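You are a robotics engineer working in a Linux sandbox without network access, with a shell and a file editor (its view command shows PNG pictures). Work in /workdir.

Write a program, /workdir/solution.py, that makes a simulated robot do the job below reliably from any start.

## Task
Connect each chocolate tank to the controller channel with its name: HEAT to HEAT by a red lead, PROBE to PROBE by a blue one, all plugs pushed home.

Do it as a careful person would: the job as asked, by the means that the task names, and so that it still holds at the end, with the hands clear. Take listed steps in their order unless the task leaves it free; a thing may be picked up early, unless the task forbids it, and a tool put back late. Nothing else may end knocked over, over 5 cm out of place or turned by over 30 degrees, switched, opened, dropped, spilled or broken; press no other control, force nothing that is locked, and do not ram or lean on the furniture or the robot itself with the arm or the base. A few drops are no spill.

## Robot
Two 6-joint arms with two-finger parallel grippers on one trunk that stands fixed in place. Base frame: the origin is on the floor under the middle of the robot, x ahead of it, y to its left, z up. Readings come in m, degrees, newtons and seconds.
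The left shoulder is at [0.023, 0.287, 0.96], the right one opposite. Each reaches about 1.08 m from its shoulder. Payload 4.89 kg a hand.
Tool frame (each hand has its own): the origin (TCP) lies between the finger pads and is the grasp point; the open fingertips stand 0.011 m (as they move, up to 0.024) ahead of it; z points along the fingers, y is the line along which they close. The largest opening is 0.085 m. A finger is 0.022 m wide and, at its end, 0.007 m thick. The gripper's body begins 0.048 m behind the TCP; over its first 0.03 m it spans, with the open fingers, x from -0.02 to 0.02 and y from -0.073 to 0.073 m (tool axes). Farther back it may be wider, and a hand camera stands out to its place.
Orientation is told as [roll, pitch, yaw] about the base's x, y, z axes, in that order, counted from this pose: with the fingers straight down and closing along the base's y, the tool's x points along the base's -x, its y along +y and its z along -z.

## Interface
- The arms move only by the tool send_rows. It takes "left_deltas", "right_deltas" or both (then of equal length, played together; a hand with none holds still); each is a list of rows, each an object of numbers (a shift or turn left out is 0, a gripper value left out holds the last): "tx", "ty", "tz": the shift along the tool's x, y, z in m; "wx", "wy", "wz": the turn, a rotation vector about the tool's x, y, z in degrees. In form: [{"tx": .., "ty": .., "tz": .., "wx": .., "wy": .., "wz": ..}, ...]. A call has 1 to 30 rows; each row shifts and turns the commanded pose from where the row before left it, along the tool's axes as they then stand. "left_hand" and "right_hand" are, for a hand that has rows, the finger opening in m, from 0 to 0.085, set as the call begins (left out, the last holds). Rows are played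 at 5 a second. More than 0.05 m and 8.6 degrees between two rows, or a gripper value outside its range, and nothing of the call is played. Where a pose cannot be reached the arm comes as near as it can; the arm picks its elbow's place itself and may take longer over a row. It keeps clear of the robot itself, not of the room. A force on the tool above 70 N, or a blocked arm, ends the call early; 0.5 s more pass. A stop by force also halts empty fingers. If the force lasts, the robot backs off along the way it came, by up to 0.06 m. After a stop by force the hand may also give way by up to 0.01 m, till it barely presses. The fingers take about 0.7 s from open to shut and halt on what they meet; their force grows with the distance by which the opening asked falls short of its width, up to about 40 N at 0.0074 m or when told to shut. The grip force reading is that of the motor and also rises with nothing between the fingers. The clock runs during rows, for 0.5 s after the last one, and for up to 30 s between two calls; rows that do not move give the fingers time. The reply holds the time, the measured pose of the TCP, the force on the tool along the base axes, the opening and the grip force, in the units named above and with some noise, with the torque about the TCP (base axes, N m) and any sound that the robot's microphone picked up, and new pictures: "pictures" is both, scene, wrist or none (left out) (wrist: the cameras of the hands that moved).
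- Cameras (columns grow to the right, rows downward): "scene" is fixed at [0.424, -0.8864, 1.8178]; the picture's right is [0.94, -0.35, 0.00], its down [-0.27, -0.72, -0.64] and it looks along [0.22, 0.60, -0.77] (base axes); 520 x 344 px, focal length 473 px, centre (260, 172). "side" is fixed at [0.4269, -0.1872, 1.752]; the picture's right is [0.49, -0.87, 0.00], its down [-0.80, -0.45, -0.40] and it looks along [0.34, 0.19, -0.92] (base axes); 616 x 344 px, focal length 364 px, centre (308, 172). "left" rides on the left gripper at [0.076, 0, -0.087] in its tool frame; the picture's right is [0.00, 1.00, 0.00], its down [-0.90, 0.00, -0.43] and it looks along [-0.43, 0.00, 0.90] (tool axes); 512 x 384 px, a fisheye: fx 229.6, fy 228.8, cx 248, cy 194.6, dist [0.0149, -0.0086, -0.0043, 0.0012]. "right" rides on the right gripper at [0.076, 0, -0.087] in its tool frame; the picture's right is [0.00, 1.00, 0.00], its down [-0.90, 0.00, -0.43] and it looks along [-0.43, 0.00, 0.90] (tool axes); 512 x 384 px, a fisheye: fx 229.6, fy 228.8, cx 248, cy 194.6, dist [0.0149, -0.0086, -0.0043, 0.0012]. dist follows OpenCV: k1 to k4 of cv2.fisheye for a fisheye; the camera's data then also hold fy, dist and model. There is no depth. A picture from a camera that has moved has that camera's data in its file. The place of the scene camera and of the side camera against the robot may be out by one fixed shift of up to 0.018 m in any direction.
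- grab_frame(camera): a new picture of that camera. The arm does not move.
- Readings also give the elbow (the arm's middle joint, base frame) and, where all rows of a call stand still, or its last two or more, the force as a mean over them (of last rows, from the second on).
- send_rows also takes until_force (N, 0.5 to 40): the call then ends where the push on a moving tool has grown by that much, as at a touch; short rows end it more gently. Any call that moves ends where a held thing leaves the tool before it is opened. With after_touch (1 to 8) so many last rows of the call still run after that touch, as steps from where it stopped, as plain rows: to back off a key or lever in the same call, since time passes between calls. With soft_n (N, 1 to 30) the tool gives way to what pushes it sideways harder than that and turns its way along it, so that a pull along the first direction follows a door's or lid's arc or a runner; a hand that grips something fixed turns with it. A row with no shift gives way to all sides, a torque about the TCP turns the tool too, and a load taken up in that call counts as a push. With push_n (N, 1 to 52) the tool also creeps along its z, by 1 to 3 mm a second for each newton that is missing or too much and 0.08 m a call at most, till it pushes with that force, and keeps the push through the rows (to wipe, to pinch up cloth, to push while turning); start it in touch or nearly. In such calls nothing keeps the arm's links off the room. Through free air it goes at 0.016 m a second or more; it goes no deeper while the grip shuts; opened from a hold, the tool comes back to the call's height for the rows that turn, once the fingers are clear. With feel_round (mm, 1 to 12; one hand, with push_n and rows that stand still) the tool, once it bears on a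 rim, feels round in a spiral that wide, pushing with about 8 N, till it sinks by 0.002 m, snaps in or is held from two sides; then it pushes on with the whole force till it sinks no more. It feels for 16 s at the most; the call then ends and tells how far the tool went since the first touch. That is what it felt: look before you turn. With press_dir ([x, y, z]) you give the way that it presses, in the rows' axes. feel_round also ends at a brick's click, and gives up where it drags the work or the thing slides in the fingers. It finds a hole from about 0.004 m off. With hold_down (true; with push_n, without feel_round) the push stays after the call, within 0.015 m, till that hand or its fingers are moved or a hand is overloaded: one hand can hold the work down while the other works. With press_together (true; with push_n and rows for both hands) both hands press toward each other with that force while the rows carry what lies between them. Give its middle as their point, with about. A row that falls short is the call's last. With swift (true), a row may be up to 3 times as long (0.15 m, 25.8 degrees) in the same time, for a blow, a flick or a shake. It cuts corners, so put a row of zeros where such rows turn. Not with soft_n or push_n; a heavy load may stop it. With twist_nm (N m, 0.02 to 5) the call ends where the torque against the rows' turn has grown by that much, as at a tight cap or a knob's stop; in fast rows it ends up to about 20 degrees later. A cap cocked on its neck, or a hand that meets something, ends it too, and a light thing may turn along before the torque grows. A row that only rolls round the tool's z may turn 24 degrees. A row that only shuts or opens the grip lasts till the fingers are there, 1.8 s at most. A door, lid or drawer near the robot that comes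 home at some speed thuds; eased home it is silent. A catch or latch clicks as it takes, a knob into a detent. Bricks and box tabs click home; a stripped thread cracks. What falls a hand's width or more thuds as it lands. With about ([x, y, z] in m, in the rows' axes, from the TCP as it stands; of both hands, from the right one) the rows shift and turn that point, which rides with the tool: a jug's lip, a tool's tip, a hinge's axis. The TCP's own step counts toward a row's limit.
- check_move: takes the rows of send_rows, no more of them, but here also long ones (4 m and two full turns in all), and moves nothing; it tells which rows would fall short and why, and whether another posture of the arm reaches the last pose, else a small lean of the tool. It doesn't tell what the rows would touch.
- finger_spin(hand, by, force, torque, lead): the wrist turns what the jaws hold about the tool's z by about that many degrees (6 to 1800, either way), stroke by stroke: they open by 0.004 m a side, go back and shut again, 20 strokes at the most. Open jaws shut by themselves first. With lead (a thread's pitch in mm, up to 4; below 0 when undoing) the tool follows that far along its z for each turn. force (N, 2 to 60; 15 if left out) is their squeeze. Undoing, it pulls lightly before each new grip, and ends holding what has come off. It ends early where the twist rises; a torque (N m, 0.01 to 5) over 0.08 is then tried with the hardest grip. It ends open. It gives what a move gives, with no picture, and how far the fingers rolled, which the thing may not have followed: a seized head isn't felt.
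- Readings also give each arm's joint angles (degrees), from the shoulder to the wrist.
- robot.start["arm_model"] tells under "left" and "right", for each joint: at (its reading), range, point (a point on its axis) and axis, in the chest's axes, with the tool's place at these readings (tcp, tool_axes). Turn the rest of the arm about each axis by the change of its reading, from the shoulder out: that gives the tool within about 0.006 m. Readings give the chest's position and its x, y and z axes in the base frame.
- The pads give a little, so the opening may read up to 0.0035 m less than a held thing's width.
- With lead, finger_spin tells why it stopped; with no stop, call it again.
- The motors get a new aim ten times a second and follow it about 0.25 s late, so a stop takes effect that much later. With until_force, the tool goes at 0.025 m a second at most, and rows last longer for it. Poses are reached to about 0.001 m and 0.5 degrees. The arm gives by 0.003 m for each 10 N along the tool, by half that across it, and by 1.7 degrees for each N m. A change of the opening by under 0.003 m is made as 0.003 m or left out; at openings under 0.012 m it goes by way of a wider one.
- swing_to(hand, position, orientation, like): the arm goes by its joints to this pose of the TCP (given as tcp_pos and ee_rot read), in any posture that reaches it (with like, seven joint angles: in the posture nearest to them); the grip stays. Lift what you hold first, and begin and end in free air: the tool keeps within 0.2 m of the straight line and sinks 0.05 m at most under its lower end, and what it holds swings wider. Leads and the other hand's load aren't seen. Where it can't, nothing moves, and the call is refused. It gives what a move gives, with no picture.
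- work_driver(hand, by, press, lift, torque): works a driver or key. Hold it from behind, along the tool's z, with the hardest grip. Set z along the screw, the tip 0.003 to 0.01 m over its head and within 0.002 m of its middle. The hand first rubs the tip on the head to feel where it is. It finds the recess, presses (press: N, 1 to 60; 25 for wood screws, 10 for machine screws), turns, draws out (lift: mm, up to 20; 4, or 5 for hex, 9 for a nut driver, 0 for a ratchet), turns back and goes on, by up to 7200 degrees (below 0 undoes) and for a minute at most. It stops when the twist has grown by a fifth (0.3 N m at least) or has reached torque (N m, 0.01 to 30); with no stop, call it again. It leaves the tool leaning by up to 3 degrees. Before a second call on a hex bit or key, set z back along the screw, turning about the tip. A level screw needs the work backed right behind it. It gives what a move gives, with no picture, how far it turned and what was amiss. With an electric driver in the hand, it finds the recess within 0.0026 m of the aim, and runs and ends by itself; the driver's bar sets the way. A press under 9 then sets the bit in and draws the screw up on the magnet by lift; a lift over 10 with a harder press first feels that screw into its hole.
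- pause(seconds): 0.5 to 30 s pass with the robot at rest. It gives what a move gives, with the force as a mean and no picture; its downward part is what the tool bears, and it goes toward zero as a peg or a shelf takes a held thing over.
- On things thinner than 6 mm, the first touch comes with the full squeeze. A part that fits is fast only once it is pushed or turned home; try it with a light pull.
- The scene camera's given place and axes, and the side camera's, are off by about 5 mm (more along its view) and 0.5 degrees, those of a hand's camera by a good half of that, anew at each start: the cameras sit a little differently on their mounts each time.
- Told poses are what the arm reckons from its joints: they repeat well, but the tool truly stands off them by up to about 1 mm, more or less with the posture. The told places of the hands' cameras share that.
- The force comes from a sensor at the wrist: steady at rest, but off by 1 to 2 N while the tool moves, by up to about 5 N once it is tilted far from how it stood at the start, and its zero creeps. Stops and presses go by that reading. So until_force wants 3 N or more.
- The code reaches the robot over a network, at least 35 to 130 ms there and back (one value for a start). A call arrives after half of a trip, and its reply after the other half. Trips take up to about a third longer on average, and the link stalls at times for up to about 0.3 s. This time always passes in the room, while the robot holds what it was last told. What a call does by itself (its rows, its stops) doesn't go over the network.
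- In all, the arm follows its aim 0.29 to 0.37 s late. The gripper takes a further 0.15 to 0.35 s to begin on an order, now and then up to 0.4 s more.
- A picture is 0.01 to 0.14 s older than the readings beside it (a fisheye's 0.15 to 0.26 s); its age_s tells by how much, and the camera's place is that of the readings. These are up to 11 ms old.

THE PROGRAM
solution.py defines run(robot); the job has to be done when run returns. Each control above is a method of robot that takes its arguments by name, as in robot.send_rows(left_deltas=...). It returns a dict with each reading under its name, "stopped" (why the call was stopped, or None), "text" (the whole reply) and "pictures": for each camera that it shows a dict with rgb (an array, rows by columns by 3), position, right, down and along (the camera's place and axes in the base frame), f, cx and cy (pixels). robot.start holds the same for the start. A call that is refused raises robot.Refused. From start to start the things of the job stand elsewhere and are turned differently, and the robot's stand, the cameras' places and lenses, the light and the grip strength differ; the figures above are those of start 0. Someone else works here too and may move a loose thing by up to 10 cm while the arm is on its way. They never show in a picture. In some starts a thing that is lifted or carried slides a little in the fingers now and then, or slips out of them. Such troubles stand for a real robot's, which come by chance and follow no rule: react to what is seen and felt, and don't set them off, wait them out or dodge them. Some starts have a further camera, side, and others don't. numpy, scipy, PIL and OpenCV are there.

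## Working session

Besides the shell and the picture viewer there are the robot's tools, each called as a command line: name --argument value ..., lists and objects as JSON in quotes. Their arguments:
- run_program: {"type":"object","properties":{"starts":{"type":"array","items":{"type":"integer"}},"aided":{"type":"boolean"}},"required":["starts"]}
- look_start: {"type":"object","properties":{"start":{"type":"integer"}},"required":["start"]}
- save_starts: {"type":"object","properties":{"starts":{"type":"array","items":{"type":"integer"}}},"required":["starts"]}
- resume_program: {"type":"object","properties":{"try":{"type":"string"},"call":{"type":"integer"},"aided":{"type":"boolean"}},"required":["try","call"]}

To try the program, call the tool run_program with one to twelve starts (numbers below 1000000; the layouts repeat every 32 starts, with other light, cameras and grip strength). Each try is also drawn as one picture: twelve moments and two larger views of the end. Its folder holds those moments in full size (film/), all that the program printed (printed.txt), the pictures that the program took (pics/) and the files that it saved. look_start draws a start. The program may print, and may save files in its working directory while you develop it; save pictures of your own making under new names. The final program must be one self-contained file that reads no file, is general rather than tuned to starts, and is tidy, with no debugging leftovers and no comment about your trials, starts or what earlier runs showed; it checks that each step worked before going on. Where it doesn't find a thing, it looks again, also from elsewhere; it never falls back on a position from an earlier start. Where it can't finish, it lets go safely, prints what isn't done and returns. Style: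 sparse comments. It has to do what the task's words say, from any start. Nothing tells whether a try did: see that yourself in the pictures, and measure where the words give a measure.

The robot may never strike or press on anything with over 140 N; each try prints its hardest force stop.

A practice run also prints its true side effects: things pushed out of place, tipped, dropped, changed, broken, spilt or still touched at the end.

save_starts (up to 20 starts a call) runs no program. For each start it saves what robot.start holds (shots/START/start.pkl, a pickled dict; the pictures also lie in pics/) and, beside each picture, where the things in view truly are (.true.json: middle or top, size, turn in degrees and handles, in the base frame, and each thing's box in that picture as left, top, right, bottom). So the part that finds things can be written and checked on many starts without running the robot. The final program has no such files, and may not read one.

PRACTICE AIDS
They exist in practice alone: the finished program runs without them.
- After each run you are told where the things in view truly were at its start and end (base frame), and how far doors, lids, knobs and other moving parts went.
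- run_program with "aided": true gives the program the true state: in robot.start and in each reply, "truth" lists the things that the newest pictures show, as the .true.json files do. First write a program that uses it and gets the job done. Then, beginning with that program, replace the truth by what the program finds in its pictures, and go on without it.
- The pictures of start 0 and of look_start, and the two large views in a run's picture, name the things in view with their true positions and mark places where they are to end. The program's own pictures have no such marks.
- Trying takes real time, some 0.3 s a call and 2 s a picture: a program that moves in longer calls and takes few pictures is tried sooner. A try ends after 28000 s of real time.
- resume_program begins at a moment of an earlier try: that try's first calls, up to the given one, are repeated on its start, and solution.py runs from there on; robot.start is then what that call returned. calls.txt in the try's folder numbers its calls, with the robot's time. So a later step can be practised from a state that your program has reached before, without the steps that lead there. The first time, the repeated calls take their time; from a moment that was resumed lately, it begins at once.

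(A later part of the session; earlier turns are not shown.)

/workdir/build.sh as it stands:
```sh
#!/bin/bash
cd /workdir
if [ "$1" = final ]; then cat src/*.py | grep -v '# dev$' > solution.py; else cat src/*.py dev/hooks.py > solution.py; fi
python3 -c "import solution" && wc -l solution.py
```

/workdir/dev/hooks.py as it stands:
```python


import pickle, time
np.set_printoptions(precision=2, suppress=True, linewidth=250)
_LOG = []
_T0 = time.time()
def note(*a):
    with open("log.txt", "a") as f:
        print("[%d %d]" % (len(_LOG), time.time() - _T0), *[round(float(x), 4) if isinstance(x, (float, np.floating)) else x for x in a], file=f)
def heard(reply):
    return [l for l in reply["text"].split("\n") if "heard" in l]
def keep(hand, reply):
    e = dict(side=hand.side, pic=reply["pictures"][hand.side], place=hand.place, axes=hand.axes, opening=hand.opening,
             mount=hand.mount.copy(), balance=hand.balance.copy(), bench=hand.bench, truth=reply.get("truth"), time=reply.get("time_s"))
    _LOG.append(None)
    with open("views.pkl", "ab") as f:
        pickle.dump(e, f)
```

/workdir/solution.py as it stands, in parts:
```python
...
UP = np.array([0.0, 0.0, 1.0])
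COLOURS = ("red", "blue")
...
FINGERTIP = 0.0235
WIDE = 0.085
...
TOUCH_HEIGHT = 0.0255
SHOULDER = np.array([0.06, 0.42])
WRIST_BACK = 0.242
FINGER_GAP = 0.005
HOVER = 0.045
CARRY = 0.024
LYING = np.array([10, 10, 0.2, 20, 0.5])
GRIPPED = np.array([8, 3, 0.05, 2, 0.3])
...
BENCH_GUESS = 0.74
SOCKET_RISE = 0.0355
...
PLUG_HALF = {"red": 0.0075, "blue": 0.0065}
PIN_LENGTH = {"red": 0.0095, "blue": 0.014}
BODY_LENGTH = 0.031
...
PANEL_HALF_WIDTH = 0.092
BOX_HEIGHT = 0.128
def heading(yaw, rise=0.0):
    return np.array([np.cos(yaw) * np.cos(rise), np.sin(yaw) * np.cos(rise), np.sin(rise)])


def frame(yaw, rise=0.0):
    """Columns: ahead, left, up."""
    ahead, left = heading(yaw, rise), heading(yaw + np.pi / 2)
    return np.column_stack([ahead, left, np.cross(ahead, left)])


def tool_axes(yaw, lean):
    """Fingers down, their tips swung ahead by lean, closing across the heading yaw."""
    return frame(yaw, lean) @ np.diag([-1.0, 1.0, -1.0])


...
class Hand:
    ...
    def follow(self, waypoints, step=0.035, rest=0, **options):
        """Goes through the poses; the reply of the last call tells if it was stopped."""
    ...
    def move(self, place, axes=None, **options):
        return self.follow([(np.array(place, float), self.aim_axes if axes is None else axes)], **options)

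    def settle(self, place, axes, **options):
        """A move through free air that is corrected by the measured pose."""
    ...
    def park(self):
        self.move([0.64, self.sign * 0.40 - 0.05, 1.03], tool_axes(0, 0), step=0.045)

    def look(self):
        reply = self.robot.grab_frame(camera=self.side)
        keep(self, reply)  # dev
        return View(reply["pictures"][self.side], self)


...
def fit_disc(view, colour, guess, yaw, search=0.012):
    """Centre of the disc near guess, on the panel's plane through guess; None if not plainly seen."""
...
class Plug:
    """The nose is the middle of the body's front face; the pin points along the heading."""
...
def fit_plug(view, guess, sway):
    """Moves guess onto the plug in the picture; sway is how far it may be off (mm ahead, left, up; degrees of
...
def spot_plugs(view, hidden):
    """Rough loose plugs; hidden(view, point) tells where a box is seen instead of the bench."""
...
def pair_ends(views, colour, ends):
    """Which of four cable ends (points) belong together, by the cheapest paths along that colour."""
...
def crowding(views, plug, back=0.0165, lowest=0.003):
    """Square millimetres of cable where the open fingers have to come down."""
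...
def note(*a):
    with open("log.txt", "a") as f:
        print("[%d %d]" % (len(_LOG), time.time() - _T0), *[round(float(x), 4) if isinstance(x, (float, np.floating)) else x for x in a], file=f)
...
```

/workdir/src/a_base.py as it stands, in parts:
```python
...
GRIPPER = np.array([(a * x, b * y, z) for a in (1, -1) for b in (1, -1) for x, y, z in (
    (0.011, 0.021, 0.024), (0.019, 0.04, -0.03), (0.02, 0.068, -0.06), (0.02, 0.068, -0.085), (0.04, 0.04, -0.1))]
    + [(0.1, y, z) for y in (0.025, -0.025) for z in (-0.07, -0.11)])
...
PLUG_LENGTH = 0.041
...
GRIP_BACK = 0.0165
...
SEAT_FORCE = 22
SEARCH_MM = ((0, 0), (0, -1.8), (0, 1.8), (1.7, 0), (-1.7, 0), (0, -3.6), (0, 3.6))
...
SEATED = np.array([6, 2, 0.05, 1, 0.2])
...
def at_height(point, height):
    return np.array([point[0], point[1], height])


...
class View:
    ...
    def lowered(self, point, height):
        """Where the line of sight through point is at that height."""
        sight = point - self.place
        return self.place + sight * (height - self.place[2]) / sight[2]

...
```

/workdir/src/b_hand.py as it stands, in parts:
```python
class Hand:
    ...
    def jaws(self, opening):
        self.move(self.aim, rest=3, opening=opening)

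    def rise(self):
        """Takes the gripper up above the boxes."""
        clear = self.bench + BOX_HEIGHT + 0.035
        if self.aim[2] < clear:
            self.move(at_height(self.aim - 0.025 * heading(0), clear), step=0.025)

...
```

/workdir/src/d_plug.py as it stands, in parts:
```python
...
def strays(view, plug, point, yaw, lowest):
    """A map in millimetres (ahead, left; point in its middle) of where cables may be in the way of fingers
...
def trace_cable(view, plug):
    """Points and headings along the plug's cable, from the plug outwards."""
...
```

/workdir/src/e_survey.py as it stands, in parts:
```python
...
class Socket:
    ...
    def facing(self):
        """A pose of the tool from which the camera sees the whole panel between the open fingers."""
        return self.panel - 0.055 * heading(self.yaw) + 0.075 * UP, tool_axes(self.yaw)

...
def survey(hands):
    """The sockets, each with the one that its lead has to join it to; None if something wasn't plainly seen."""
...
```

```bash
cd /workdir && cat > src/z_job.py <<'EOF'


def grasp_pose(point, yaw, bench):
    """The tool's pose with the fingertips on the bench, on both sides of point."""
    axes = tool_axes(yaw)
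    return at_height(point - FINGERTIP * axes[:, 2], bench + TOUCH_HEIGHT), axes


def cable_to_come(socket, far_end):
    """Where the first part of a lead will lie once it is in that socket; far_end is its other plug."""
    near_end = socket.plug(BENCH_GUESS)
    knots = np.array([near_end.back(PLUG_LENGTH), near_end.back(0.2), far_end.back(0.18), far_end.back(PLUG_LENGTH)])
    share = np.linspace(0, 0.6, 40)[:, None]
    weights = np.array([1, 3, 3, 1]) * share ** np.arange(4) * (1 - share) ** np.arange(3, -1, -1)
    return np.concatenate([np.linspace(near_end.nose, knots[0], 6), weights @ knots])


class Job:
    def __init__(self, hands, sockets):
        self.hands, self.sockets = hands, sockets
        self.sides = list(zip(hands, (sockets[:4], sockets[4:])))
        self.overviews = []

    def in_box(self, points, margin):
        for socket in self.sockets[::2]:
            ahead, left, up = ((points - socket.panel) @ frame(socket.yaw)).T
            low = up < BOX_HEIGHT - SOCKET_RISE + margin
            if np.any(low & (ahead > -margin) & (np.abs(left) < PANEL_HALF_WIDTH + margin)):
                return True
        return False

    def hidden(self, view, point):
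        """Whether a box or a seated plug stands between the camera and that point of the bench."""
        sight = np.linspace(point, view.place, 150)
        seated = (s.plug(view.hand.bench).back(BODY_LENGTH / 2) for s in self.sockets if s.filled)
        return self.in_box(sight, 0.004) or any(np.linalg.norm(sight - p, axis=1).min() < 0.012 for p in seated)

    def fits(self, point, yaw):
        place, axes = grasp_pose(point, yaw, self.hands[0].bench)
        return not self.in_box(place + GRIPPER @ axes.T, 0.004)

    def free_yaw(self, point, yaw):
        """The heading nearest to yaw at which the gripper keeps off the boxes, or None."""
        turns = np.radians([0, 10, -10, 20, -20, 30, -30]) * -np.copysign(1, yaw)
        return next((yaw + turn for turn in turns if self.fits(point, yaw + turn)), None)

    def work_with(self, *poses):
        """The hand that reaches the poses more easily; the other makes room."""
        def stretch(hand):
            wrists = (place - WRIST_BACK * axes[:, 2] for place, axes in poses)
            return max(np.linalg.norm(wrist[:2] - SHOULDER * [1, hand.sign]) for wrist in wrists)

        worker, idle = sorted(self.hands, key=stretch)
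        idle.park()
        return worker

    def nearest_overview(self, plug):
        return min(self.overviews, key=lambda view: np.linalg.norm(view.place - plug.nose))

    def find_plugs(self, shift):
        """The loose plugs, the plainest first, from pictures that both hands take from above."""
        self.overviews, plugs = [], []
        for hand, own in self.sides:
            station = np.mean([s.place for s in own], 0) + [-0.15, 0.07 * hand.sign, 0.22] + shift * [1, hand.sign, 1]
            hand.move(station, tool_axes(0, 0), opening=WIDE, rest=3)
            view = hand.look()
            self.overviews.append(view)
            plugs += filter(None, (fit_plug(view, guess, LYING) for guess in spot_plugs(view, self.hidden)))
        kept = []
        for plug in sorted(plugs, key=lambda p: -p.likeness):
            middle = plug.back(BODY_LENGTH / 2)
            if all(p.colour != plug.colour or np.linalg.norm(p.back(BODY_LENGTH / 2) - middle) > 0.012 for p in kept):
                kept.append(plug)
        return kept

    def assign(self, colour, plugs):
        """(plug, its socket, the lead's other plug) for the loose plugs of a colour; None if their number is off."""
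        empty = [s for s in self.sockets if s.colour == colour and not s.filled]
        plugs = [p for p in plugs if p.colour == colour]
        if len(plugs) < len(empty) or any(p.likeness > 0.72 for p in plugs[len(empty):]):
            return None
        loose = sorted(plugs[:len(empty)], key=lambda p: -p.nose[1])
        waiting = {s.mate.plug(self.hands[0].bench): s for s in empty if s.mate.filled}
        ends = loose + list(waiting)
        pairs = [(0, 1)] if len(ends) == 2 else []
        if len(ends) == 4:
            pairs = pair_ends(self.overviews, colour, [end.back(PLUG_LENGTH + 0.004) for end in ends])
        untouched = [s for s in empty if not s.mate.filled and s.place[1] > s.mate.place[1]]
        orders = []
        for first, second in ((ends[a], ends[b]) for a, b in pairs):
            if first in loose and second in waiting:
                orders.append((first, waiting[second], second))
            elif second in loose and untouched:
                socket = untouched.pop(0)
                orders += [(first, socket, second), (second, socket.mate, first)]
        return orders

    def trouble(self, order, orders):
        """Low for a plug that lies free and whose cable won't come to lie over the plugs that are still loose."""
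        plug, socket, far_end = order
        point, cable = plug.back(GRIP_BACK), cable_to_come(socket, far_end)
        gaps = [np.linalg.norm((cable - other.back(GRIP_BACK))[:, :2], axis=1).min()
                for other, _, _ in orders if other not in (plug, far_end)]
        covering = sum(np.clip((0.05 - gap) / 0.03, 0, 1) for gap in gaps)
        crowded = min(crowding(strays(self.nearest_overview(plug), plug, point, plug.yaw, 0.004)) / 0.2, 1)
        cramped = not self.fits(point, plug.yaw)
        outer = abs(socket.place[1] - np.mean([s.place[1] for s in self.sockets]))
        note("   cost", self.sockets.index(socket), covering, crowded, cramped)  # dev
        return covering + 0.6 * crowded + 0.3 * cramped + 0.5 * socket.failures + 0.1 * (outer - socket.mate.filled)

    def hover(self, hand, plug):
        """Looks at the plug from close by: the picture and the plug as it lies now, or None."""
        point, height = plug.back(GRIP_BACK), HOVER
        yaw = self.free_yaw(point, plug.yaw)
        if yaw is None:
            yaw, height = plug.yaw, BOX_HEIGHT + 0.01
        place, axes = grasp_pose(point, yaw, hand.bench)
        hand.follow([(place + (BOX_HEIGHT + 0.02) * UP, axes), (place + height * UP, axes)], step=0.035, rest=3,
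                    opening=2 * (PLUG_HALF[plug.colour] + FINGER_GAP))
        view = hand.look()
        return view, fit_plug(view, replace(plug, nose=at_height(plug.nose, hand.bench + PLUG_HALF[plug.colour])), LYING)

    def entry(self, view, plug, point, yaw):
        """Where, from point, shut fingers come down past the cables that hang over it; None if none do."""
        hanging = strays(view, plug, point, yaw, 2 * PLUG_HALF[plug.colour])
        if crowding(hanging) < 0.03:
            return None
        ahead, left = np.mgrid[-36:37:2, -36:37:2].reshape(2, -1)
        blocked = cv2.blur(hanging.astype(np.float32), (21, 27))[ahead + 50, left + 50]
        cost = blocked + 0.002 * (np.hypot(ahead, left) - 0.5 * np.minimum(ahead, 0))
        offsets = (frame(yaw) @ [ahead[i], left[i], 0] / 1000 for i in np.argsort(cost))
        return next((offset for offset in offsets if self.fits(point + offset, yaw)), None)

    def pinch(self, hand, view, plug, point, yaw, opening):
        """Brings the fingers down on both sides of point and shuts them; False if they don't get down."""
        place, axes = grasp_pose(point, yaw, hand.bench)
        entry = self.entry(view, plug, point, yaw)
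        if entry is None:
            hand.move(place + 0.045 * UP, axes, opening=opening)
        else:
            note("ENTRY", entry @ frame(yaw) * 1000)  # dev
            over = place + (2 * PLUG_HALF[plug.colour] + 0.0025) * UP
            hand.move(place + entry + HOVER * UP, axes, opening=0.0, rest=3)
            if not hand.follow([(over + entry, axes), (over, axes)], step=0.004, until_force=4):
                return False
            hand.jaws(opening)
        if hand.move(place + 0.004 * UP, step=0.005, until_force=4):
            hand.move(place - 0.005 * UP, step=0.001, until_force=3.5)
        note("touch", (hand.place - place) * 1000)  # dev
        if hand.place[2] > place[2] + 0.005:
            return False
        hand.move(at_height(place, hand.place[2] + 0.0015), axes)
        hand.jaws(0.0)
        return True

    def let_go(self, hand, opening=0.026):
        """Sets down what the hand holds, right below it."""
        hand.move(at_height(hand.aim, hand.bench + TOUCH_HEIGHT + 0.002), step=0.004, until_force=4)
        hand.jaws(opening)

    def pull_clear(self, hand, plug):
        """Draws a plug that can't be gripped where it lies to a freer place, by its cable."""
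        view, plug = self.hover(hand, plug)
        if plug is None:
            return
        holds = []
        for k, (point, along) in list(enumerate(trace_cable(view, plug)))[1::2]:
            yaw = self.free_yaw(point, along)
            if yaw is not None:
                cable = Plug(plug.colour, point + 0.03 * heading(along), along)
                holds.append((crowding(strays(view, cable, point, yaw, 0.004)) + 0.005 * k, point, yaw, cable))
        if not holds:
            return
        _, point, yaw, cable = min(holds, key=lambda hold: hold[0])
        note("PULL", np.linalg.norm(point - plug.nose), np.degrees([yaw, plug.yaw]), [round(h[0], 2) for h in holds])  # dev
        if not self.pinch(hand, view, cable, point, yaw, 0.026):
            return
        overview, lane, reach = self.nearest_overview(plug), self.lane(), np.linalg.norm(point - plug.back(GRIP_BACK))
        goals = [at_height([lane - back, plug.nose[1] + aside], point[2])
                 for back in (0.0, 0.025, 0.05) for aside in np.arange(-0.06, 0.061, 0.02)]

        def clutter(goal):
            spot = Plug(plug.colour, goal + GRIP_BACK * heading(yaw / 2), yaw / 2)
            near = strays(overview, spot, goal, yaw / 2, 0.004)
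            return crowding(near) + near.mean() + abs(np.linalg.norm(goal - plug.back(GRIP_BACK)) - 0.055)

        place, axes = grasp_pose(min(goals, key=clutter) - reach * heading(yaw / 2), yaw / 2, hand.bench)
        lift = 0.008 * UP
        drawn = hand.aim + lift - 0.025 * heading(yaw)
        hand.follow([(drawn, hand.aim_axes), (place + lift, axes)], step=0.005, until_force=5)
        self.let_go(hand)

    def lane(self):
        """The x up to which the gripper is free of the boxes, however it is turned."""
        return min(s.place[0] for s in self.sockets) - 0.08

    def held(self, hand, grip, colour):
        """Looks at the gripped plug: the picture, and the plug unless it has slid or another cable lies on it."""
        view = hand.look()
        yaw = np.arctan2(-hand.axes[1, 0], -hand.axes[0, 0])
        expected = Plug(colour, hand.place + hand.axes @ grip, yaw)
        plug = fit_plug(view, expected, GRIPPED)
        note("held", plug and ((plug.nose - expected.nose) @ frame(yaw) * 1000, np.degrees([plug.yaw - yaw, plug.rise]), round(float(plug.likeness), 2), round(float(plug.covered), 2)))  # dev
        if plug is None or np.linalg.norm(plug.nose - expected.nose) > 0.0028 or abs(plug.rise) > np.radians(5):
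            return view, None
        return view, plug if plug.covered < 0.15 else None

    def take(self, hand, plug):
        """Grips the plug and lifts it; gives its nose in the tool's frame, or None with nothing held."""
        colour, half = plug.colour, PLUG_HALF[plug.colour]
        view, plug = self.hover(hand, plug)
        yaw = self.free_yaw(plug.back(GRIP_BACK), plug.yaw) if plug else None
        if yaw is None:
            note("NO PLUG or no room", plug)  # dev
            return None
        point, askew = plug.back(GRIP_BACK), abs(yaw - plug.yaw)
        note("hover", plug.nose, np.degrees([plug.yaw, askew]), plug.likeness, plug.covered)  # dev
        opening = (2 * half + 0.022 * np.sin(askew)) / np.cos(askew) + 2 * FINGER_GAP
        if not self.pinch(hand, view, plug, point, yaw, opening):
            return None
        gripped = None
        if abs(hand.opening - 2 * half) < 0.0015:
            gripped = fit_plug(hand.look(), Plug(colour, point + GRIP_BACK * heading(yaw), yaw), GRIPPED)
        if gripped is None or abs((gripped.nose - point) @ heading(yaw) - GRIP_BACK) > 0.004:
            note("BAD GRIP", hand.opening, gripped)  # dev
            hand.jaws(opening)
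            return None
        grip = (gripped.nose - hand.place) @ hand.axes
        note("grip", hand.opening, grip * 1000, np.degrees([gripped.yaw - yaw, gripped.rise]), gripped.likeness, gripped.covered)  # dev
        if hand.move(hand.aim + (SOCKET_RISE - half + CARRY) * UP, step=0.005, rest=3, until_force=5):
            if self.held(hand, grip, colour)[1]:
                return grip
        note("BAD LIFT")  # dev
        self.let_go(hand)
        return None

    def line_up(self, hand, grip, socket):
        """Carries the plug to its socket and looks at both: the tool's place with the plug home, or None."""
        ahead, left, _ = frame(socket.yaw).T
        axes, target = tool_axes(socket.yaw), socket.plug(hand.bench).nose
        inward = left * np.sign((socket.neighbour.place - socket.place) @ left)
        gates = [target - 0.026 * ahead + aside * inward + up * UP - axes @ grip
                 for aside, up in ((0.046, CARRY), (0.035, CARRY + 0.03))]
        way = [(np.minimum(place, [self.lane(), np.inf, np.inf]), turn)
               for place, turn in ((hand.aim, hand.aim_axes), (gates[0], axes))]
        for gate in gates:
            if not hand.follow(way + [(gate, axes)], step=0.005, rest=3, until_force=6):
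                note("CARRY STOPPED", hand.force)  # dev
                return None
            way = []
            view, plug = self.held(hand, grip, socket.colour)
            if plug is None:
                return None
            centre = fit_disc(view, socket.colour, target, socket.yaw)
            if centre is not None:
                centre = view.lowered(centre, target[2])
                note("socket", (centre - target) * 1000)  # dev
                return centre - axes @ ((plug.nose - hand.place) @ hand.axes)
            note("NO DISC")  # dev
        return None

    def push(self, hand, home, socket):
        """Pushes the gripped plug ahead; whether it went home."""
        ahead = heading(socket.yaw)
        hand.move(home + 0.012 * ahead, step=0.0015, until_force=SEAT_FORCE)
        note("push", (hand.place - home) @ frame(socket.yaw) * 1000, hand.force, "snap" in hand.text)  # dev
        return "snap" in hand.text or (home - hand.place) @ ahead < 0.0015

    def insert(self, hand, grip, socket):
        home = self.line_up(hand, grip, socket)
        ahead, left, _ = frame(socket.yaw).T
        axes = tool_axes(socket.yaw)
        if home is not None:
            stand_off = (PIN_LENGTH[socket.colour] + 0.006) * ahead
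            hand.move(home - stand_off + CARRY * UP, step=0.015)
            for aside, up in SEARCH_MM:
                aim = home + (aside * left + up * UP) / 1000
                if not hand.settle(aim - stand_off, axes, step=0.008):
                    break
                if self.push(hand, aim, socket):
                    hand.jaws(2 * (PLUG_HALF[socket.colour] + FINGER_GAP))
                    return True
            hand.move(home - stand_off, axes, step=0.005)
        hand.move(np.minimum(hand.aim, [self.lane() - 0.02, np.inf, np.inf]), step=0.005, until_force=6)
        self.let_go(hand)
        return False

    def press_home(self, hand, plug, socket):
        """Grips a plug that stands out of its socket and pushes it in."""
        place, axes = grasp_pose(plug.back(GRIP_BACK), socket.yaw, plug.nose[2] - PLUG_HALF[plug.colour] + 0.001)
        opening = 2 * (PLUG_HALF[plug.colour] + FINGER_GAP)
        hand.move(place + 0.03 * UP, axes, step=0.015, opening=opening, rest=3)
        if hand.move(place, step=0.005, until_force=4):
            hand.jaws(0.0)
            self.push(hand, place + socket.plug(hand.bench).nose - plug.nose, socket)
            hand.jaws(opening)
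        hand.move(hand.aim + 0.05 * UP, step=0.015)

    def inspect(self):
        """Looks at every socket from close by, pushes home what stands out and notes what isn't there."""
        for (hand, own), idle in zip(self.sides, self.hands[::-1]):
            idle.park()
            for first in own[::2]:
                place, axes = first.facing()
                hand.move(place + 0.06 * UP, axes)
                for last_look in (False, True):
                    hand.move(place, axes, step=0.02, opening=WIDE, rest=3)
                    view, proud = hand.look(), []
                    for socket in (first, first.neighbour):
                        seated = socket.plug(hand.bench)
                        plug = fit_plug(view, seated, SEATED, tail_only=True)
                        socket.filled = plug is not None
                        note("inspect", self.sockets.index(socket), plug and ((plug.nose - seated.nose) @ frame(socket.yaw) * 1000, round(float(plug.likeness), 2)))  # dev
                        if plug and (seated.nose - plug.nose) @ heading(socket.yaw) > 0.002:
                            proud.append((plug, socket))
                    if last_look or not proud:
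                        break
                    for plug, socket in proud:
                        self.press_home(hand, plug, socket)
                hand.rise()
            hand.park()

    def connect_one(self, orders):
        """Works on the most promising plug; whether it is now home."""
        plug, socket, _ = min(orders, key=lambda order: self.trouble(order, orders))
        note("ORDER", self.sockets.index(socket), plug.colour, plug.nose, np.degrees(plug.yaw), socket.failures)  # dev
        ends = (plug, socket.plug(BENCH_GUESS))
        hand = self.work_with(*(grasp_pose(end.back(GRIP_BACK), end.yaw, BENCH_GUESS) for end in ends))
        if self.free_yaw(plug.back(GRIP_BACK), plug.yaw) is None or socket.failures % 3 == 2:
            self.pull_clear(hand, plug)
        else:
            grip = self.take(hand, plug)
            socket.filled = grip is not None and self.insert(hand, grip, socket)
        socket.failures += not socket.filled
        hand.move(hand.aim + 0.03 * UP, step=0.015)
        hand.rise()
        return socket.filled

    def connect(self):
        shifts = itertools.cycle(np.array([[0, 0, 0], [0.07, 0.08, 0.03], [-0.03, -0.04, 0.04], [0.05, 0.16, -0.02]]))
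        shift, fruitless = next(shifts), 0
        for _ in range(45):
            if all(s.filled for s in self.sockets):
                self.inspect()
                if all(s.filled for s in self.sockets):
                    return
            plugs = self.find_plugs(shift)
            orders = [self.assign(colour, plugs) for colour in COLOURS]
            note("plugs", [(p.colour[0], *(p.nose[:2] * 1000).round().astype(int).tolist(), round(np.degrees(p.yaw)), round(float(p.likeness), 2)) for p in plugs], [o and len(o) for o in orders])  # dev
            known = [order for found in orders if found for order in found]
            if not known or (None in orders and fruitless < 2):
                shift, fruitless = next(shifts), fruitless + 1
                if fruitless % 4 == 2:
                    self.inspect()
            else:
                fruitless = 0 if self.connect_one(known) else fruitless + 1
            if fruitless > 14:
                return


def run(robot):
    hands = [Hand(robot, "left"), Hand(robot, "right")]
    for hand in hands:
        hand.park()
    sockets = None
    for _ in range(3):
        sockets = sockets or survey(hands)
    job = Job(hands, sockets)
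    job.connect()
    for hand in hands:
        hand.park()
    print("filled", [int(s.filled) for s in job.sockets], "failures", [s.failures for s in sockets])  # dev
EOF
sed -i 's/        hand.park()\n        sockets.sort/XX/' src/e_survey.py; ./build.sh; python3 -m pyflakes solution.py 2>/dev/null
```

```text
984 solution.py
```

run_program --starts '[33,34,49,36,5,6,7,9,10,11,12,14]'

```text
start 33: the program ran to its end; ended at 540 s after 256 calls; force stops 0; side effects: none; picture: runs/010_start33/film.png
truly, at the start (base frame, m): red lead middle [0.641, 0.257, 0.743]; red plug middle [0.766, 0.26, 0.747], turned -120.0 degrees; red plug middle [0.701, 0.147, 0.747], turned -120.0 degrees; blue lead middle [0.686, 0.064, 0.743]; blue plug middle [0.786, 0.142, 0.746], turned -83.0 degrees; blue plug middle [0.802, 0.013, 0.746], turned -83.0 degrees; red lead middle [0.679, -0.066, 0.743]; red plug middle [0.804, -0.056, 0.747], turned -117.0 degrees; red plug middle [0.745, -0.172, 0.747], turned -117.0 degrees; blue lead middle [0.67, -0.289, 0.743]; blue plug middle [0.796, -0.276, 0.746], turned -115.0 degrees; blue plug middle [0.741, -0.394, 0.746], turned -115.0 degrees
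truly, at the end (base frame, m): red lead middle [0.744, 0.139, 0.758]; red plug middle [0.847, 0.24, 0.776], turned -85.0 degrees; red plug middle [0.839, 0.042, 0.776], turned -90.0 degrees; blue lead middle [0.746, 0.078, 0.758]; blue plug middle [0.856, 0.171, 0.776], turned -85.0 degrees; blue plug middle [0.841, -0.014, 0.776], turned -90.0 degrees; red lead middle [0.742, -0.181, 0.756]; red plug middle [0.839, -0.078, 0.776], turned -90.0 degrees; red plug middle [0.839, -0.285, 0.775], turned -90.0 degrees; blue lead middle [0.744, -0.245, 0.759]; blue plug middle [0.841, -0.135, 0.776], turned -89.0 degrees; blue plug middle [0.841, -0.355, 0.776], turned -91.0 degrees
filled [1, 1, 1, 1, 1, 1, 1, 1] failures [0, 0, 0, 0, 0, 0, 0, 0]

start 34: the program ran to its end; ended at 527 s after 258 calls; force stops 0; side effects: none; picture: runs/010_start34/film.png
truly, at the start (base frame, m): red lead middle [0.638, 0.199, 0.743]; red plug middle [0.733, 0.281, 0.747], turned -80.0 degrees; red plug middle [0.754, 0.153, 0.747], turned -80.0 degrees; blue lead middle [0.676, 0.019, 0.743]; blue plug middle [0.79, 0.075, 0.746], turned -95.0 degrees; blue plug middle [0.78, -0.055, 0.746], turned -95.0 degrees; red lead middle [0.68, -0.178, 0.743]; red plug middle [0.783, -0.106, 0.747], turned -86.0 degrees; red plug middle [0.791, -0.236, 0.747], turned -86.0 degrees; blue lead middle [0.587, -0.234, 0.74]; blue plug middle [0.693, -0.165, 0.747], turned -87.0 degrees; blue plug middle [0.699, -0.295, 0.746], turned -87.0 degrees
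truly, at the end (base frame, m): red lead middle [0.755, 0.142, 0.758]; red plug middle [0.859, 0.246, 0.776], turned -87.0 degrees; red plug middle [0.842, 0.035, 0.776], turned -87.0 degrees; blue lead middle [0.756, 0.076, 0.757]; blue plug middle [0.865, 0.177, 0.775], turned -87.0 degrees; blue plug middle [0.848, -0.02, 0.776], turned -87.0 degrees; red lead middle [0.75, -0.191, 0.756]; red plug middle [0.85, -0.085, 0.776], turned -86.0 degrees; red plug middle [0.842, -0.293, 0.776], turned -84.0 degrees; blue lead middle [0.757, -0.256, 0.76]; blue plug middle [0.856, -0.14, 0.776], turned -86.0 degrees; blue plug middle [0.852, -0.362, 0.776], turned -84.0 degrees
filled [1, 1, 1, 1, 1, 1, 1, 1] failures [0, 0, 0, 0, 0, 0, 0, 0]

start 49: the program ran to its end; ended at 644 s after 305 calls; force stops 0; side effects: none; picture: runs/010_start49/film.png
truly, at the start (base frame, m): red lead middle [0.622, 0.274, 0.743]; red plug middle [0.725, 0.344, 0.747], turned -87.0 degrees; red plug middle [0.732, 0.215, 0.747], turned -87.0 degrees; blue lead middle [0.691, 0.142, 0.743]; blue plug middle [0.804, 0.215, 0.746], turned -94.0 degrees; blue plug middle [0.795, 0.086, 0.746], turned -94.0 degrees; red lead middle [0.654, -0.062, 0.743]; red plug middle [0.778, -0.043, 0.747], turned -112.0 degrees; red plug middle [0.729, -0.163, 0.747], turned -112.0 degrees; blue lead middle [0.696, -0.288, 0.743]; blue plug middle [0.803, -0.22, 0.746], turned -88.0 degrees; blue plug middle [0.808, -0.35, 0.746], turned -88.0 degrees
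truly, at the end (base frame, m): red lead middle [0.744, 0.183, 0.757]; red plug middle [0.848, 0.288, 0.776], turned -82.0 degrees; red plug middle [0.837, 0.087, 0.776], turned -87.0 degrees; blue lead middle [0.751, 0.11, 0.758]; blue plug middle [0.86, 0.219, 0.776], turned -82.0 degrees; blue plug middle [0.842, 0.031, 0.776], turned -87.0 degrees; red lead middle [0.748, -0.126, 0.757]; red plug middle [0.844, -0.033, 0.776], turned -87.0 degrees; red plug middle [0.854, -0.21, 0.776], turned -89.0 degrees; blue lead middle [0.751, -0.188, 0.759]; blue plug middle [0.849, -0.089, 0.776], turned -87.0 degrees; blue plug middle [0.857, -0.28, 0.776], turned -89.0 degrees
filled [1, 1, 1, 1, 1, 1, 1, 1] failures [0, 0, 0, 0, 0, 1, 0, 0]

start 36: the program ran to its end; ended at 509 s after 257 calls; force stops 0; side effects: none; picture: runs/010_start36/film.png
truly, at the start (base frame, m): red lead middle [0.639, 0.209, 0.744]; red plug middle [0.703, 0.32, 0.747], turned -61.0 degrees; red plug middle [0.758, 0.206, 0.748], turned -57.0 degrees; blue lead middle [0.684, 0.085, 0.745]; blue plug middle [0.786, 0.153, 0.746], turned -89.0 degrees; blue plug middle [0.799, 0.027, 0.746], turned -86.0 degrees; red lead middle [0.673, -0.071, 0.743]; red plug middle [0.781, -0.007, 0.747], turned -91.0 degrees; red plug middle [0.779, -0.137, 0.747], turned -91.0 degrees; blue lead middle [0.637, -0.303, 0.743]; blue plug middle [0.75, -0.245, 0.746], turned -93.0 degrees; blue plug middle [0.742, -0.374, 0.746], turned -93.0 degrees
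truly, at the end (base frame, m): red lead middle [0.755, 0.196, 0.757]; red plug middle [0.862, 0.301, 0.776], turned -93.0 degrees; red plug middle [0.835, 0.082, 0.776], turned -90.0 degrees; blue lead middle [0.751, 0.136, 0.759]; blue plug middle [0.861, 0.231, 0.776], turned -93.0 degrees; blue plug middle [0.838, 0.026, 0.776], turned -90.0 degrees; red lead middle [0.748, -0.143, 0.757]; red plug middle [0.836, -0.038, 0.776], turned -90.0 degrees; red plug middle [0.855, -0.237, 0.776], turned -86.0 degrees; blue lead middle [0.753, -0.208, 0.759]; blue plug middle [0.839, -0.094, 0.776], turned -89.0 degrees; blue plug middle [0.863, -0.306, 0.776], turned -85.0 degrees
filled [1, 1, 1, 1, 1, 1, 1, 1] failures [0, 0, 0, 0, 0, 0, 0, 0]

start 5: the program ran to its end; ended at 772 s after 358 calls; force stops 0; side effects: none; picture: runs/010_start5/film.png
truly, at the start (base frame, m): red lead middle [0.701, 0.107, 0.743]; red plug middle [0.806, 0.177, 0.747], turned -88.0 degrees; red plug middle [0.811, 0.047, 0.747], turned -88.0 degrees; blue lead middle [0.673, -0.097, 0.743]; blue plug middle [0.756, 0.0, 0.746], turned -71.0 degrees; blue plug middle [0.798, -0.123, 0.746], turned -71.0 degrees; red lead middle [0.663, -0.191, 0.744]; red plug middle [0.709, -0.074, 0.747], turned -52.0 degrees; red plug middle [0.788, -0.177, 0.747], turned -53.0 degrees; blue lead middle [0.623, -0.408, 0.743]; blue plug middle [0.731, -0.34, 0.746], turned -88.0 degrees; blue plug middle [0.734, -0.47, 0.746], turned -88.0 degrees
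truly, at the end (base frame, m): red lead middle [0.751, 0.034, 0.759]; red plug middle [0.848, 0.13, 0.776], turned -86.0 degrees; red plug middle [0.857, -0.056, 0.776], turned -93.0 degrees; blue lead middle [0.751, -0.025, 0.758]; blue plug middle [0.854, 0.06, 0.776], turned -87.0 degrees; blue plug middle [0.856, -0.112, 0.776], turned -93.0 degrees; red lead middle [0.748, -0.268, 0.758]; red plug middle [0.851, -0.176, 0.776], turned -93.0 degrees; red plug middle [0.845, -0.366, 0.775], turned -93.0 degrees; blue lead middle [0.747, -0.329, 0.757]; blue plug middle [0.85, -0.232, 0.776], turned -93.0 degrees; blue plug middle [0.843, -0.436, 0.776], turned -93.0 degrees
filled [1, 1, 1, 1, 1, 1, 1, 1] failures [0, 0, 0, 3, 0, 0, 0, 0]

start 6: the program ran to its end; ended at 800 s after 353 calls; force stops 0; side effects: none; picture: runs/010_start6/film.png
truly, at the start (base frame, m): red lead middle [0.688, 0.292, 0.743]; red plug middle [0.811, 0.315, 0.747], turned -111.0 degrees; red plug middle [0.765, 0.193, 0.747], turned -111.0 degrees; blue lead middle [0.684, -0.096, 0.744]; blue plug middle [0.759, 0.016, 0.746], turned -64.0 degrees; blue plug middle [0.804, -0.111, 0.746], turned -61.0 degrees; red lead middle [0.674, -0.113, 0.743]; red plug middle [0.789, -0.066, 0.747], turned -100.0 degrees; red plug middle [0.77, -0.195, 0.747], turned -100.0 degrees; blue lead middle [0.66, -0.295, 0.743]; blue plug middle [0.788, -0.297, 0.746], turned -121.0 degrees; blue plug middle [0.72, -0.408, 0.746], turned -121.0 degrees
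truly, at the end (base frame, m): red lead middle [0.763, 0.145, 0.757]; red plug middle [0.852, 0.249, 0.776], turned -95.0 degrees; red plug middle [0.864, 0.038, 0.776], turned -90.0 degrees; blue lead middle [0.771, 0.056, 0.767]; blue plug middle [0.847, 0.179, 0.776], turned -96.0 degrees; blue plug middle [0.85, -0.104, 0.762], turned -146.0 degrees; red lead middle [0.762, -0.184, 0.756]; red plug middle [0.864, -0.082, 0.776], turned -90.0 degrees; red plug middle [0.855, -0.281, 0.776], turned -85.0 degrees; blue lead middle [0.766, -0.246, 0.76]; blue plug middle [0.866, -0.138, 0.776], turned -90.0 degrees; blue plug middle [0.863, -0.35, 0.776], turned -85.0 degrees
filled [1, 1, 1, 0, 1, 1, 1, 1] failures [0, 0, 0, 16, 0, 0, 0, 0]

start 7: the program ran to its end; ended at 570 s after 275 calls; force stops 0; side effects: none; picture: runs/010_start7/film.png
truly, at the start (base frame, m): red lead middle [0.699, 0.302, 0.743]; red plug middle [0.81, 0.36, 0.747], turned -93.0 degrees; red plug middle [0.802, 0.23, 0.747], turned -93.0 degrees; blue lead middle [0.673, 0.055, 0.743]; blue plug middle [0.783, 0.12, 0.746], turned -90.0 degrees; blue plug middle [0.783, -0.01, 0.746], turned -90.0 degrees; red lead middle [0.664, -0.076, 0.743]; red plug middle [0.788, -0.058, 0.747], turned -113.0 degrees; red plug middle [0.738, -0.178, 0.747], turned -113.0 degrees; blue lead middle [0.685, -0.348, 0.743]; blue plug middle [0.81, -0.32, 0.746], turned -108.0 degrees; blue plug middle [0.77, -0.444, 0.746], turned -108.0 degrees
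truly, at the end (base frame, m): red lead middle [0.758, 0.151, 0.759]; red plug middle [0.864, 0.249, 0.776], turned -90.0 degrees; red plug middle [0.849, 0.045, 0.776], turned -93.0 degrees; blue lead middle [0.756, 0.089, 0.758]; blue plug middle [0.867, 0.18, 0.776], turned -90.0 degrees; blue plug middle [0.849, -0.012, 0.776], turned -93.0 degrees; red lead middle [0.742, -0.16, 0.757]; red plug middle [0.844, -0.076, 0.776], turned -92.0 degrees; red plug middle [0.844, -0.249, 0.776], turned -92.0 degrees; blue lead middle [0.741, -0.222, 0.759]; blue plug middle [0.843, -0.132, 0.776], turned -92.0 degrees; blue plug middle [0.844, -0.319, 0.776], turned -92.0 degrees
filled [1, 1, 1, 1, 1, 1, 1, 1] failures [0, 0, 0, 1, 0, 0, 0, 0]

start 9: the program ran to its end; ended at 537 s after 255 calls; force stops 0; side effects: none; picture: runs/010_start9/film.png
truly, at the start (base frame, m): red lead middle [0.708, 0.121, 0.743]; red plug middle [0.799, 0.207, 0.747], turned -78.0 degrees; red plug middle [0.826, 0.08, 0.747], turned -78.0 degrees; blue lead middle [0.699, -0.078, 0.743]; blue plug middle [0.789, 0.012, 0.746], turned -76.0 degrees; blue plug middle [0.821, -0.114, 0.746], turned -76.0 degrees; red lead middle [0.672, -0.169, 0.744]; red plug middle [0.734, -0.06, 0.747], turned -61.0 degrees; red plug middle [0.797, -0.174, 0.747], turned -61.0 degrees; blue lead middle [0.683, -0.364, 0.743]; blue plug middle [0.797, -0.309, 0.746], turned -95.0 degrees; blue plug middle [0.786, -0.439, 0.746], turned -95.0 degrees; milk chocolate tank middle [1.035, -0.322, 0.803], turned -95.0 degrees
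truly, at the end (base frame, m): red lead middle [0.764, 0.139, 0.757]; red plug middle [0.858, 0.239, 0.776], turned -91.0 degrees; red plug middle [0.864, 0.038, 0.776], turned -90.0 degrees; blue lead middle [0.761, 0.071, 0.757]; blue plug middle [0.859, 0.169, 0.776], turned -91.0 degrees; blue plug middle [0.867, -0.018, 0.776], turned -90.0 degrees; red lead middle [0.756, -0.17, 0.757]; red plug middle [0.864, -0.082, 0.776], turned -90.0 degrees; red plug middle [0.848, -0.271, 0.776], turned -95.0 degrees; blue lead middle [0.755, -0.234, 0.76]; blue plug middle [0.866, -0.138, 0.776], turned -90.0 degrees; blue plug middle [0.844, -0.341, 0.776], turned -95.0 degrees
filled [1, 1, 1, 1, 1, 1, 1, 1] failures [0, 0, 0, 0, 0, 0, 0, 0]

start 10: the program ran to its end; ended at 508 s after 254 calls; force stops 0; side effects: none; picture: runs/010_start10/film.png
truly, at the start (base frame, m): red lead middle [0.681, 0.285, 0.743]; red plug middle [0.806, 0.275, 0.747], turned -126.0 degrees; red plug middle [0.729, 0.17, 0.747], turned -126.0 degrees; blue lead middle [0.674, 0.195, 0.744]; blue plug middle [0.801, 0.206, 0.746], turned -116.0 degrees; blue plug middle [0.745, 0.089, 0.746], turned -115.0 degrees; red lead middle [0.661, -0.074, 0.743]; red plug middle [0.747, 0.018, 0.747], turned -75.0 degrees; red plug middle [0.782, -0.108, 0.747], turned -74.0 degrees; blue lead middle [0.62, -0.248, 0.743]; blue plug middle [0.714, -0.162, 0.746], turned -78.0 degrees; blue plug middle [0.741, -0.289, 0.746], turned -78.0 degrees
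truly, at the end (base frame, m): red lead middle [0.757, 0.245, 0.757]; red plug middle [0.856, 0.342, 0.776], turned -89.0 degrees; red plug middle [0.855, 0.146, 0.776], turned -91.0 degrees; blue lead middle [0.755, 0.182, 0.758]; blue plug middle [0.86, 0.272, 0.776], turned -89.0 degrees; blue plug middle [0.856, 0.09, 0.776], turned -91.0 degrees; red lead middle [0.753, -0.07, 0.757]; red plug middle [0.852, 0.026, 0.776], turned -91.0 degrees; red plug middle [0.851, -0.17, 0.776], turned -92.0 degrees; blue lead middle [0.753, -0.132, 0.759]; blue plug middle [0.853, -0.03, 0.776], turned -91.0 degrees; blue plug middle [0.852, -0.24, 0.776], turned -91.0 degrees
filled [1, 1, 1, 1, 1, 1, 1, 1] failures [0, 0, 0, 0, 0, 0, 0, 0]

start 11: the program ran to its end; ended at 540 s after 258 calls; force stops 0; side effects: none; picture: runs/010_start11/film.png
truly, at the start (base frame, m): red lead middle [0.691, 0.262, 0.743]; red plug middle [0.793, 0.335, 0.747], turned -86.0 degrees; red plug middle [0.803, 0.205, 0.747], turned -86.0 degrees; blue lead middle [0.636, -0.034, 0.743]; blue plug middle [0.758, 0.0, 0.746], turned -105.0 degrees; blue plug middle [0.725, -0.125, 0.746], turned -105.0 degrees; red lead middle [0.664, -0.108, 0.744]; red plug middle [0.777, -0.055, 0.747], turned -96.0 degrees; red plug middle [0.764, -0.184, 0.747], turned -96.0 degrees; blue lead middle [0.665, -0.313, 0.743]; blue plug middle [0.784, -0.269, 0.746], turned -100.0 degrees; blue plug middle [0.761, -0.397, 0.746], turned -100.0 degrees
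truly, at the end (base frame, m): red lead middle [0.758, 0.132, 0.757]; red plug middle [0.851, 0.228, 0.776], turned -91.0 degrees; red plug middle [0.863, 0.035, 0.776], turned -94.0 degrees; blue lead middle [0.767, 0.038, 0.759]; blue plug middle [0.852, 0.158, 0.776], turned -91.0 degrees; blue plug middle [0.861, -0.022, 0.776], turned -93.0 degrees; red lead middle [0.763, -0.146, 0.759]; red plug middle [0.855, -0.085, 0.776], turned -94.0 degrees; red plug middle [0.846, -0.269, 0.776], turned -92.0 degrees; blue lead middle [0.749, -0.236, 0.758]; blue plug middle [0.853, -0.141, 0.776], turned -94.0 degrees; blue plug middle [0.846, -0.34, 0.776], turned -92.0 degrees
filled [1, 1, 1, 1, 1, 1, 1, 1] failures [0, 0, 0, 0, 0, 0, 0, 0]

start 12: the program ran to its end; ended at 853 s after 375 calls; force stops 0; side effects: none; picture: runs/010_start12/film.png
truly, at the start (base frame, m): red lead middle [0.691, 0.34, 0.743]; red plug middle [0.814, 0.363, 0.747], turned -111.0 degrees; red plug middle [0.768, 0.241, 0.747], turned -111.0 degrees; blue lead middle [0.7, -0.054, 0.743]; blue plug middle [0.809, 0.011, 0.746], turned -90.0 degrees; blue plug middle [0.81, -0.119, 0.746], turned -90.0 degrees; red lead middle [0.68, -0.125, 0.744]; red plug middle [0.791, -0.076, 0.747], turned -100.0 degrees; red plug middle [0.782, -0.207, 0.747], turned -98.0 degrees; blue lead middle [0.661, -0.357, 0.743]; blue plug middle [0.741, -0.257, 0.746], turned -69.0 degrees; blue plug middle [0.787, -0.379, 0.746], turned -69.0 degrees
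truly, at the end (base frame, m): red lead middle [0.757, 0.145, 0.757]; red plug middle [0.85, 0.257, 0.776], turned -81.0 degrees; red plug middle [0.859, 0.04, 0.776], turned -96.0 degrees; blue lead middle [0.758, 0.079, 0.758]; blue plug middle [0.862, 0.188, 0.776], turned -81.0 degrees; blue plug middle [0.856, -0.016, 0.776], turned -96.0 degrees; red lead middle [0.777, -0.155, 0.766]; red plug middle [0.84, 0.009, 0.762], turned -28.0 degrees; red plug middle [0.864, -0.28, 0.776], turned -91.0 degrees; blue lead middle [0.758, -0.243, 0.758]; blue plug middle [0.843, -0.135, 0.776], turned -96.0 degrees; blue plug middle [0.866, -0.35, 0.776], turned -90.0 degrees
filled [1, 1, 1, 1, 0, 1, 1, 1] failures [0, 0, 0, 0, 15, 0, 0, 1]

start 14: the program ran to its end; ended at 600 s after 297 calls; force stops 0; side effects: none; picture: runs/010_start14/film.png
truly, at the start (base frame, m): red lead middle [0.64, 0.187, 0.743]; red plug middle [0.71, 0.292, 0.747], turned -65.0 degrees; red plug middle [0.765, 0.174, 0.747], turned -65.0 degrees; blue lead middle [0.658, 0.032, 0.743]; blue plug middle [0.746, 0.124, 0.746], turned -74.0 degrees; blue plug middle [0.782, -0.001, 0.746], turned -74.0 degrees; red lead middle [0.696, -0.178, 0.743]; red plug middle [0.807, -0.121, 0.747], turned -94.0 degrees; red plug middle [0.798, -0.25, 0.747], turned -94.0 degrees; blue lead middle [0.722, -0.399, 0.743]; blue plug middle [0.816, -0.313, 0.746], turned -78.0 degrees; blue plug middle [0.843, -0.44, 0.746], turned -78.0 degrees
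truly, at the end (base frame, m): red lead middle [0.746, 0.128, 0.759]; red plug middle [0.848, 0.218, 0.776], turned -84.0 degrees; red plug middle [0.849, 0.046, 0.776], turned -92.0 degrees; blue lead middle [0.748, 0.069, 0.758]; blue plug middle [0.858, 0.148, 0.776], turned -84.0 degrees; blue plug middle [0.849, -0.01, 0.776], turned -92.0 degrees; red lead middle [0.758, -0.179, 0.757]; red plug middle [0.845, -0.074, 0.776], turned -92.0 degrees; red plug middle [0.864, -0.28, 0.776], turned -90.0 degrees; blue lead middle [0.759, -0.243, 0.758]; blue plug middle [0.845, -0.129, 0.776], turned -92.0 degrees; blue plug middle [0.866, -0.35, 0.776], turned -90.0 degrees
filled [1, 1, 1, 1, 1, 1, 1, 1] failures [0, 0, 0, 0, 0, 1, 0, 0]
```

```bash
cd /workdir && cat > dev/lg.sh <<'EOF'
#!/bin/bash
# usage: lg.sh run from to
grep -v -e '^ \[' -e ways -e ' cal ' -e names runs/$1/log.txt | awk -v a=$2 -v b=$3 '{n=substr($1,2)+0; if(n>=a && n<=b) print}' | sed -e 's/array(//g' -e 's/np.float[0-9]*(//g' -e 's/  */ /g' -e 's/^\[\([0-9]*\) [0-9]*\]/[\1]/' -e 's/\(\.[0-9][0-9][0-9]\)[0-9]*/\1/g' | cut -c1-${4:-200}
EOF
chmod +x dev/lg.sh; for s in 6 12; do echo == $s; dev/lg.sh 010_start$s 0 75 170| grep -e ORDER -e '[A-Z][A-Z][A-Z]' -e plugs; done; for s in 5 7 14 49; do echo == $s;  dev/lg.sh 010_start$s 0 175 150| grep -v ORDER | grep -e '[A-Z][A-Z][A-Z]'; done
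```

```text
== 6
[18] plugs [('r', 784, -197, -10, 0.85), ('r', 779, 187, -21, 0.85), ('r', 826, 308, -21, 0.83), ('r', 803, -68, -10, 0.83), ('b', 730, -413, -32, 0.82), ('b', 798, -302,
[18] ORDER 0 red [0.83 0.31 0.75] -21.388 0
[24] plugs [('r', 782, 189, 16, 0.85), ('r', 785, -197, -10, 0.85), ('r', 804, -68, -11, 0.84), ('b', 731, -413, -32, 0.82), ('b', 798, -302, -31, 0.81), ('b', 815, -104,
[24] ORDER 7 blue [ 0.73 -0.41 0.75] -31.590 0
[30] plugs [('r', 784, -197, -10, 0.85), ('r', 782, 189, 16, 0.85), ('r', 804, -69, -10, 0.83), ('b', 798, -303, -36, 0.81), ('b', 771, 20, 26, 0.78), ('b', 816, -105, 29
[30] ORDER 2 red [0.78 0.19 0.75] 15.807 0
[36] plugs [('r', 784, -197, -10, 0.85), ('r', 804, -69, -10, 0.84), ('b', 798, -303, -36, 0.81), ('b', 771, 21, 26, 0.79), ('b', 815, -104, 30, 0.78)] [2, 3]
[36] ORDER 1 blue [0.77 0.02 0.75] 26.259 0
[42] plugs [('r', 784, -197, -10, 0.85), ('b', 798, -303, -36, 0.81), ('r', 803, -70, -19, 0.81), ('b', 788, -94, -60, 0.81)] [2, 2]
[42] ORDER 3 blue [ 0.79 -0.09 0.75] -59.647 0
[43] ENTRY [ 4. -4. 0.]
[45] plugs [('r', 785, -197, -10, 0.85), ('b', 788, -92, -60, 0.83), ('r', 804, -64, -14, 0.83), ('b', 798, -303, -36, 0.81)] [2, 2]
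[45] ORDER 5 blue [ 0.8 -0.3 0.75] -36.401 0
[51] plugs [('r', 784, -197, -10, 0.86), ('r', 804, -64, -14, 0.83), ('b', 787, -92, -60, 0.82)] [2, 1]
[51] ORDER 6 red [ 0.78 -0.2 0.75] -9.748 0
[57] plugs [('r', 794, -30, 48, 0.82), ('b', 788, -94, -60, 0.81)] [1, 1]
[57] ORDER 4 red [ 0.79 -0.03 0.75] 47.529 0
[63] plugs [('b', 862, -108, -81, 0.89)] [[], 1]
[63] ORDER 3 blue [ 0.86 -0.11 0.75] -81.476 1
[66] plugs [('b', 862, -108, -82, 0.89)] [[], 1]
[66] ORDER 3 blue [ 0.86 -0.11 0.75] -82.227 2
[69] plugs [('b', 862, -108, -82, 0.89)] [[], 1]
[69] ORDER 3 blue [ 0.86 -0.11 0.75] -82.459 3
[72] plugs [('b', 862, -108, -82, 0.88)] [[], 1]
[72] ORDER 3 blue [ 0.86 -0.11 0.75] -82.157 4
[75] plugs [('b', 862, -108, -82, 0.88)] [[], 1]
[75] ORDER 3 blue [ 0.86 -0.11 0.75] -81.502 5
== 12
[18] plugs [('r', 796, -208, -8, 0.85), ('r', 806, -78, -11, 0.83), ('b', 753, -252, 20, 0.83), ('r', 782, 234, -20, 0.82), ('b', 799, -374, 20, 0.79), ('r', 827, 355, -2
[18] ORDER 1 blue [0.82 0.01 0.75] -0.269 0
[24] plugs [('r', 796, -211, -19, 0.84), ('b', 803, -104, -58, 0.83), ('b', 753, -252, 20, 0.83), ('r', 781, 234, -21, 0.82), ('b', 799, -374, 21, 0.8), ('r', 809, -76, -
[24] ORDER 2 red [0.78 0.23 0.75] -20.920 0
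[30] plugs [('r', 795, -211, -19, 0.84), ('b', 802, -104, -58, 0.84), ('b', 753, -253, 20, 0.82), ('r', 809, -76, -32, 0.8), ('r', 793, 291, 53, 0.79), ('b', 798, -374, 2
[30] ORDER 0 red [0.79 0.29 0.75] 52.805 0
[36] plugs [('r', 795, -211, -19, 0.85), ('b', 802, -104, -58, 0.84), ('b', 753, -252, 20, 0.83), ('r', 810, -76, -31, 0.81), ('b', 798, -374, 21, 0.8)] [2, 3]
[36] ORDER 7 blue [ 0.8 -0.37 0.75] 20.598 0
[42] plugs [('r', 795, -211, -19, 0.85), ('b', 803, -104, -58, 0.83), ('b', 755, -247, 9, 0.83), ('b', 778, -347, 11, 0.82), ('r', 810, -76, -32, 0.79)] [2, 3]
[42] ORDER 5 blue [ 0.76 -0.25 0.75] 9.019 0
[48] plugs [('r', 795, -211, -20, 0.85), ('b', 775, -350, -47, 0.84), ('r', 809, -76, -31, 0.79), ('b', 802, -104, -59, 0.79)] [2, 2]
[48] ORDER 6 red [ 0.79 -0.21 0.75] -19.75 0
[54] plugs [('b', 775, -350, -48, 0.83), ('r', 813, -44, 37, 0.79), ('b', 802, -105, -57, 0.79)] [1, 2]
[54] ORDER 7 blue [ 0.78 -0.35 0.75] -47.775 1
[60] plugs [('b', 802, -105, -56, 0.81), ('r', 813, -44, 37, 0.79)] [1, 1]
[60] ORDER 3 blue [ 0.8 -0.1 0.75] -55.900 0
[66] plugs [('r', 850, 15, 87, 0.8), ('r', 851, 29, 55, 0.61)] [1, []]
[66] ORDER 4 red [0.85 0.02 0.75] 87.200 0
[69] plugs [('r', 850, 15, 87, 0.81), ('r', 852, 29, 55, 0.59)] [1, []]
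[69] ORDER 4 red [0.85 0.02 0.75] 87.349 1
[72] plugs [('r', 850, 15, 86, 0.81), ('r', 852, 29, 55, 0.61)] [1, []]
[72] ORDER 4 red [0.85 0.02 0.75] 86.429 2
[75] plugs [('r', 851, 15, 87, 0.81), ('r', 852, 29, 55, 0.62)] [1, []]
[75] ORDER 4 red [0.85 0.02 0.75] 87.042 3
== 5
[73] PULL 0.053 [-26.93 -26.93] [0.0), 0.02), 0.02), 0.04), 0.05), 0.08), 0.06), 0.08)]
== 7
[45] BAD LIFT
== 14
== 49
[31] ENTRY [0. 4. 0.]
```

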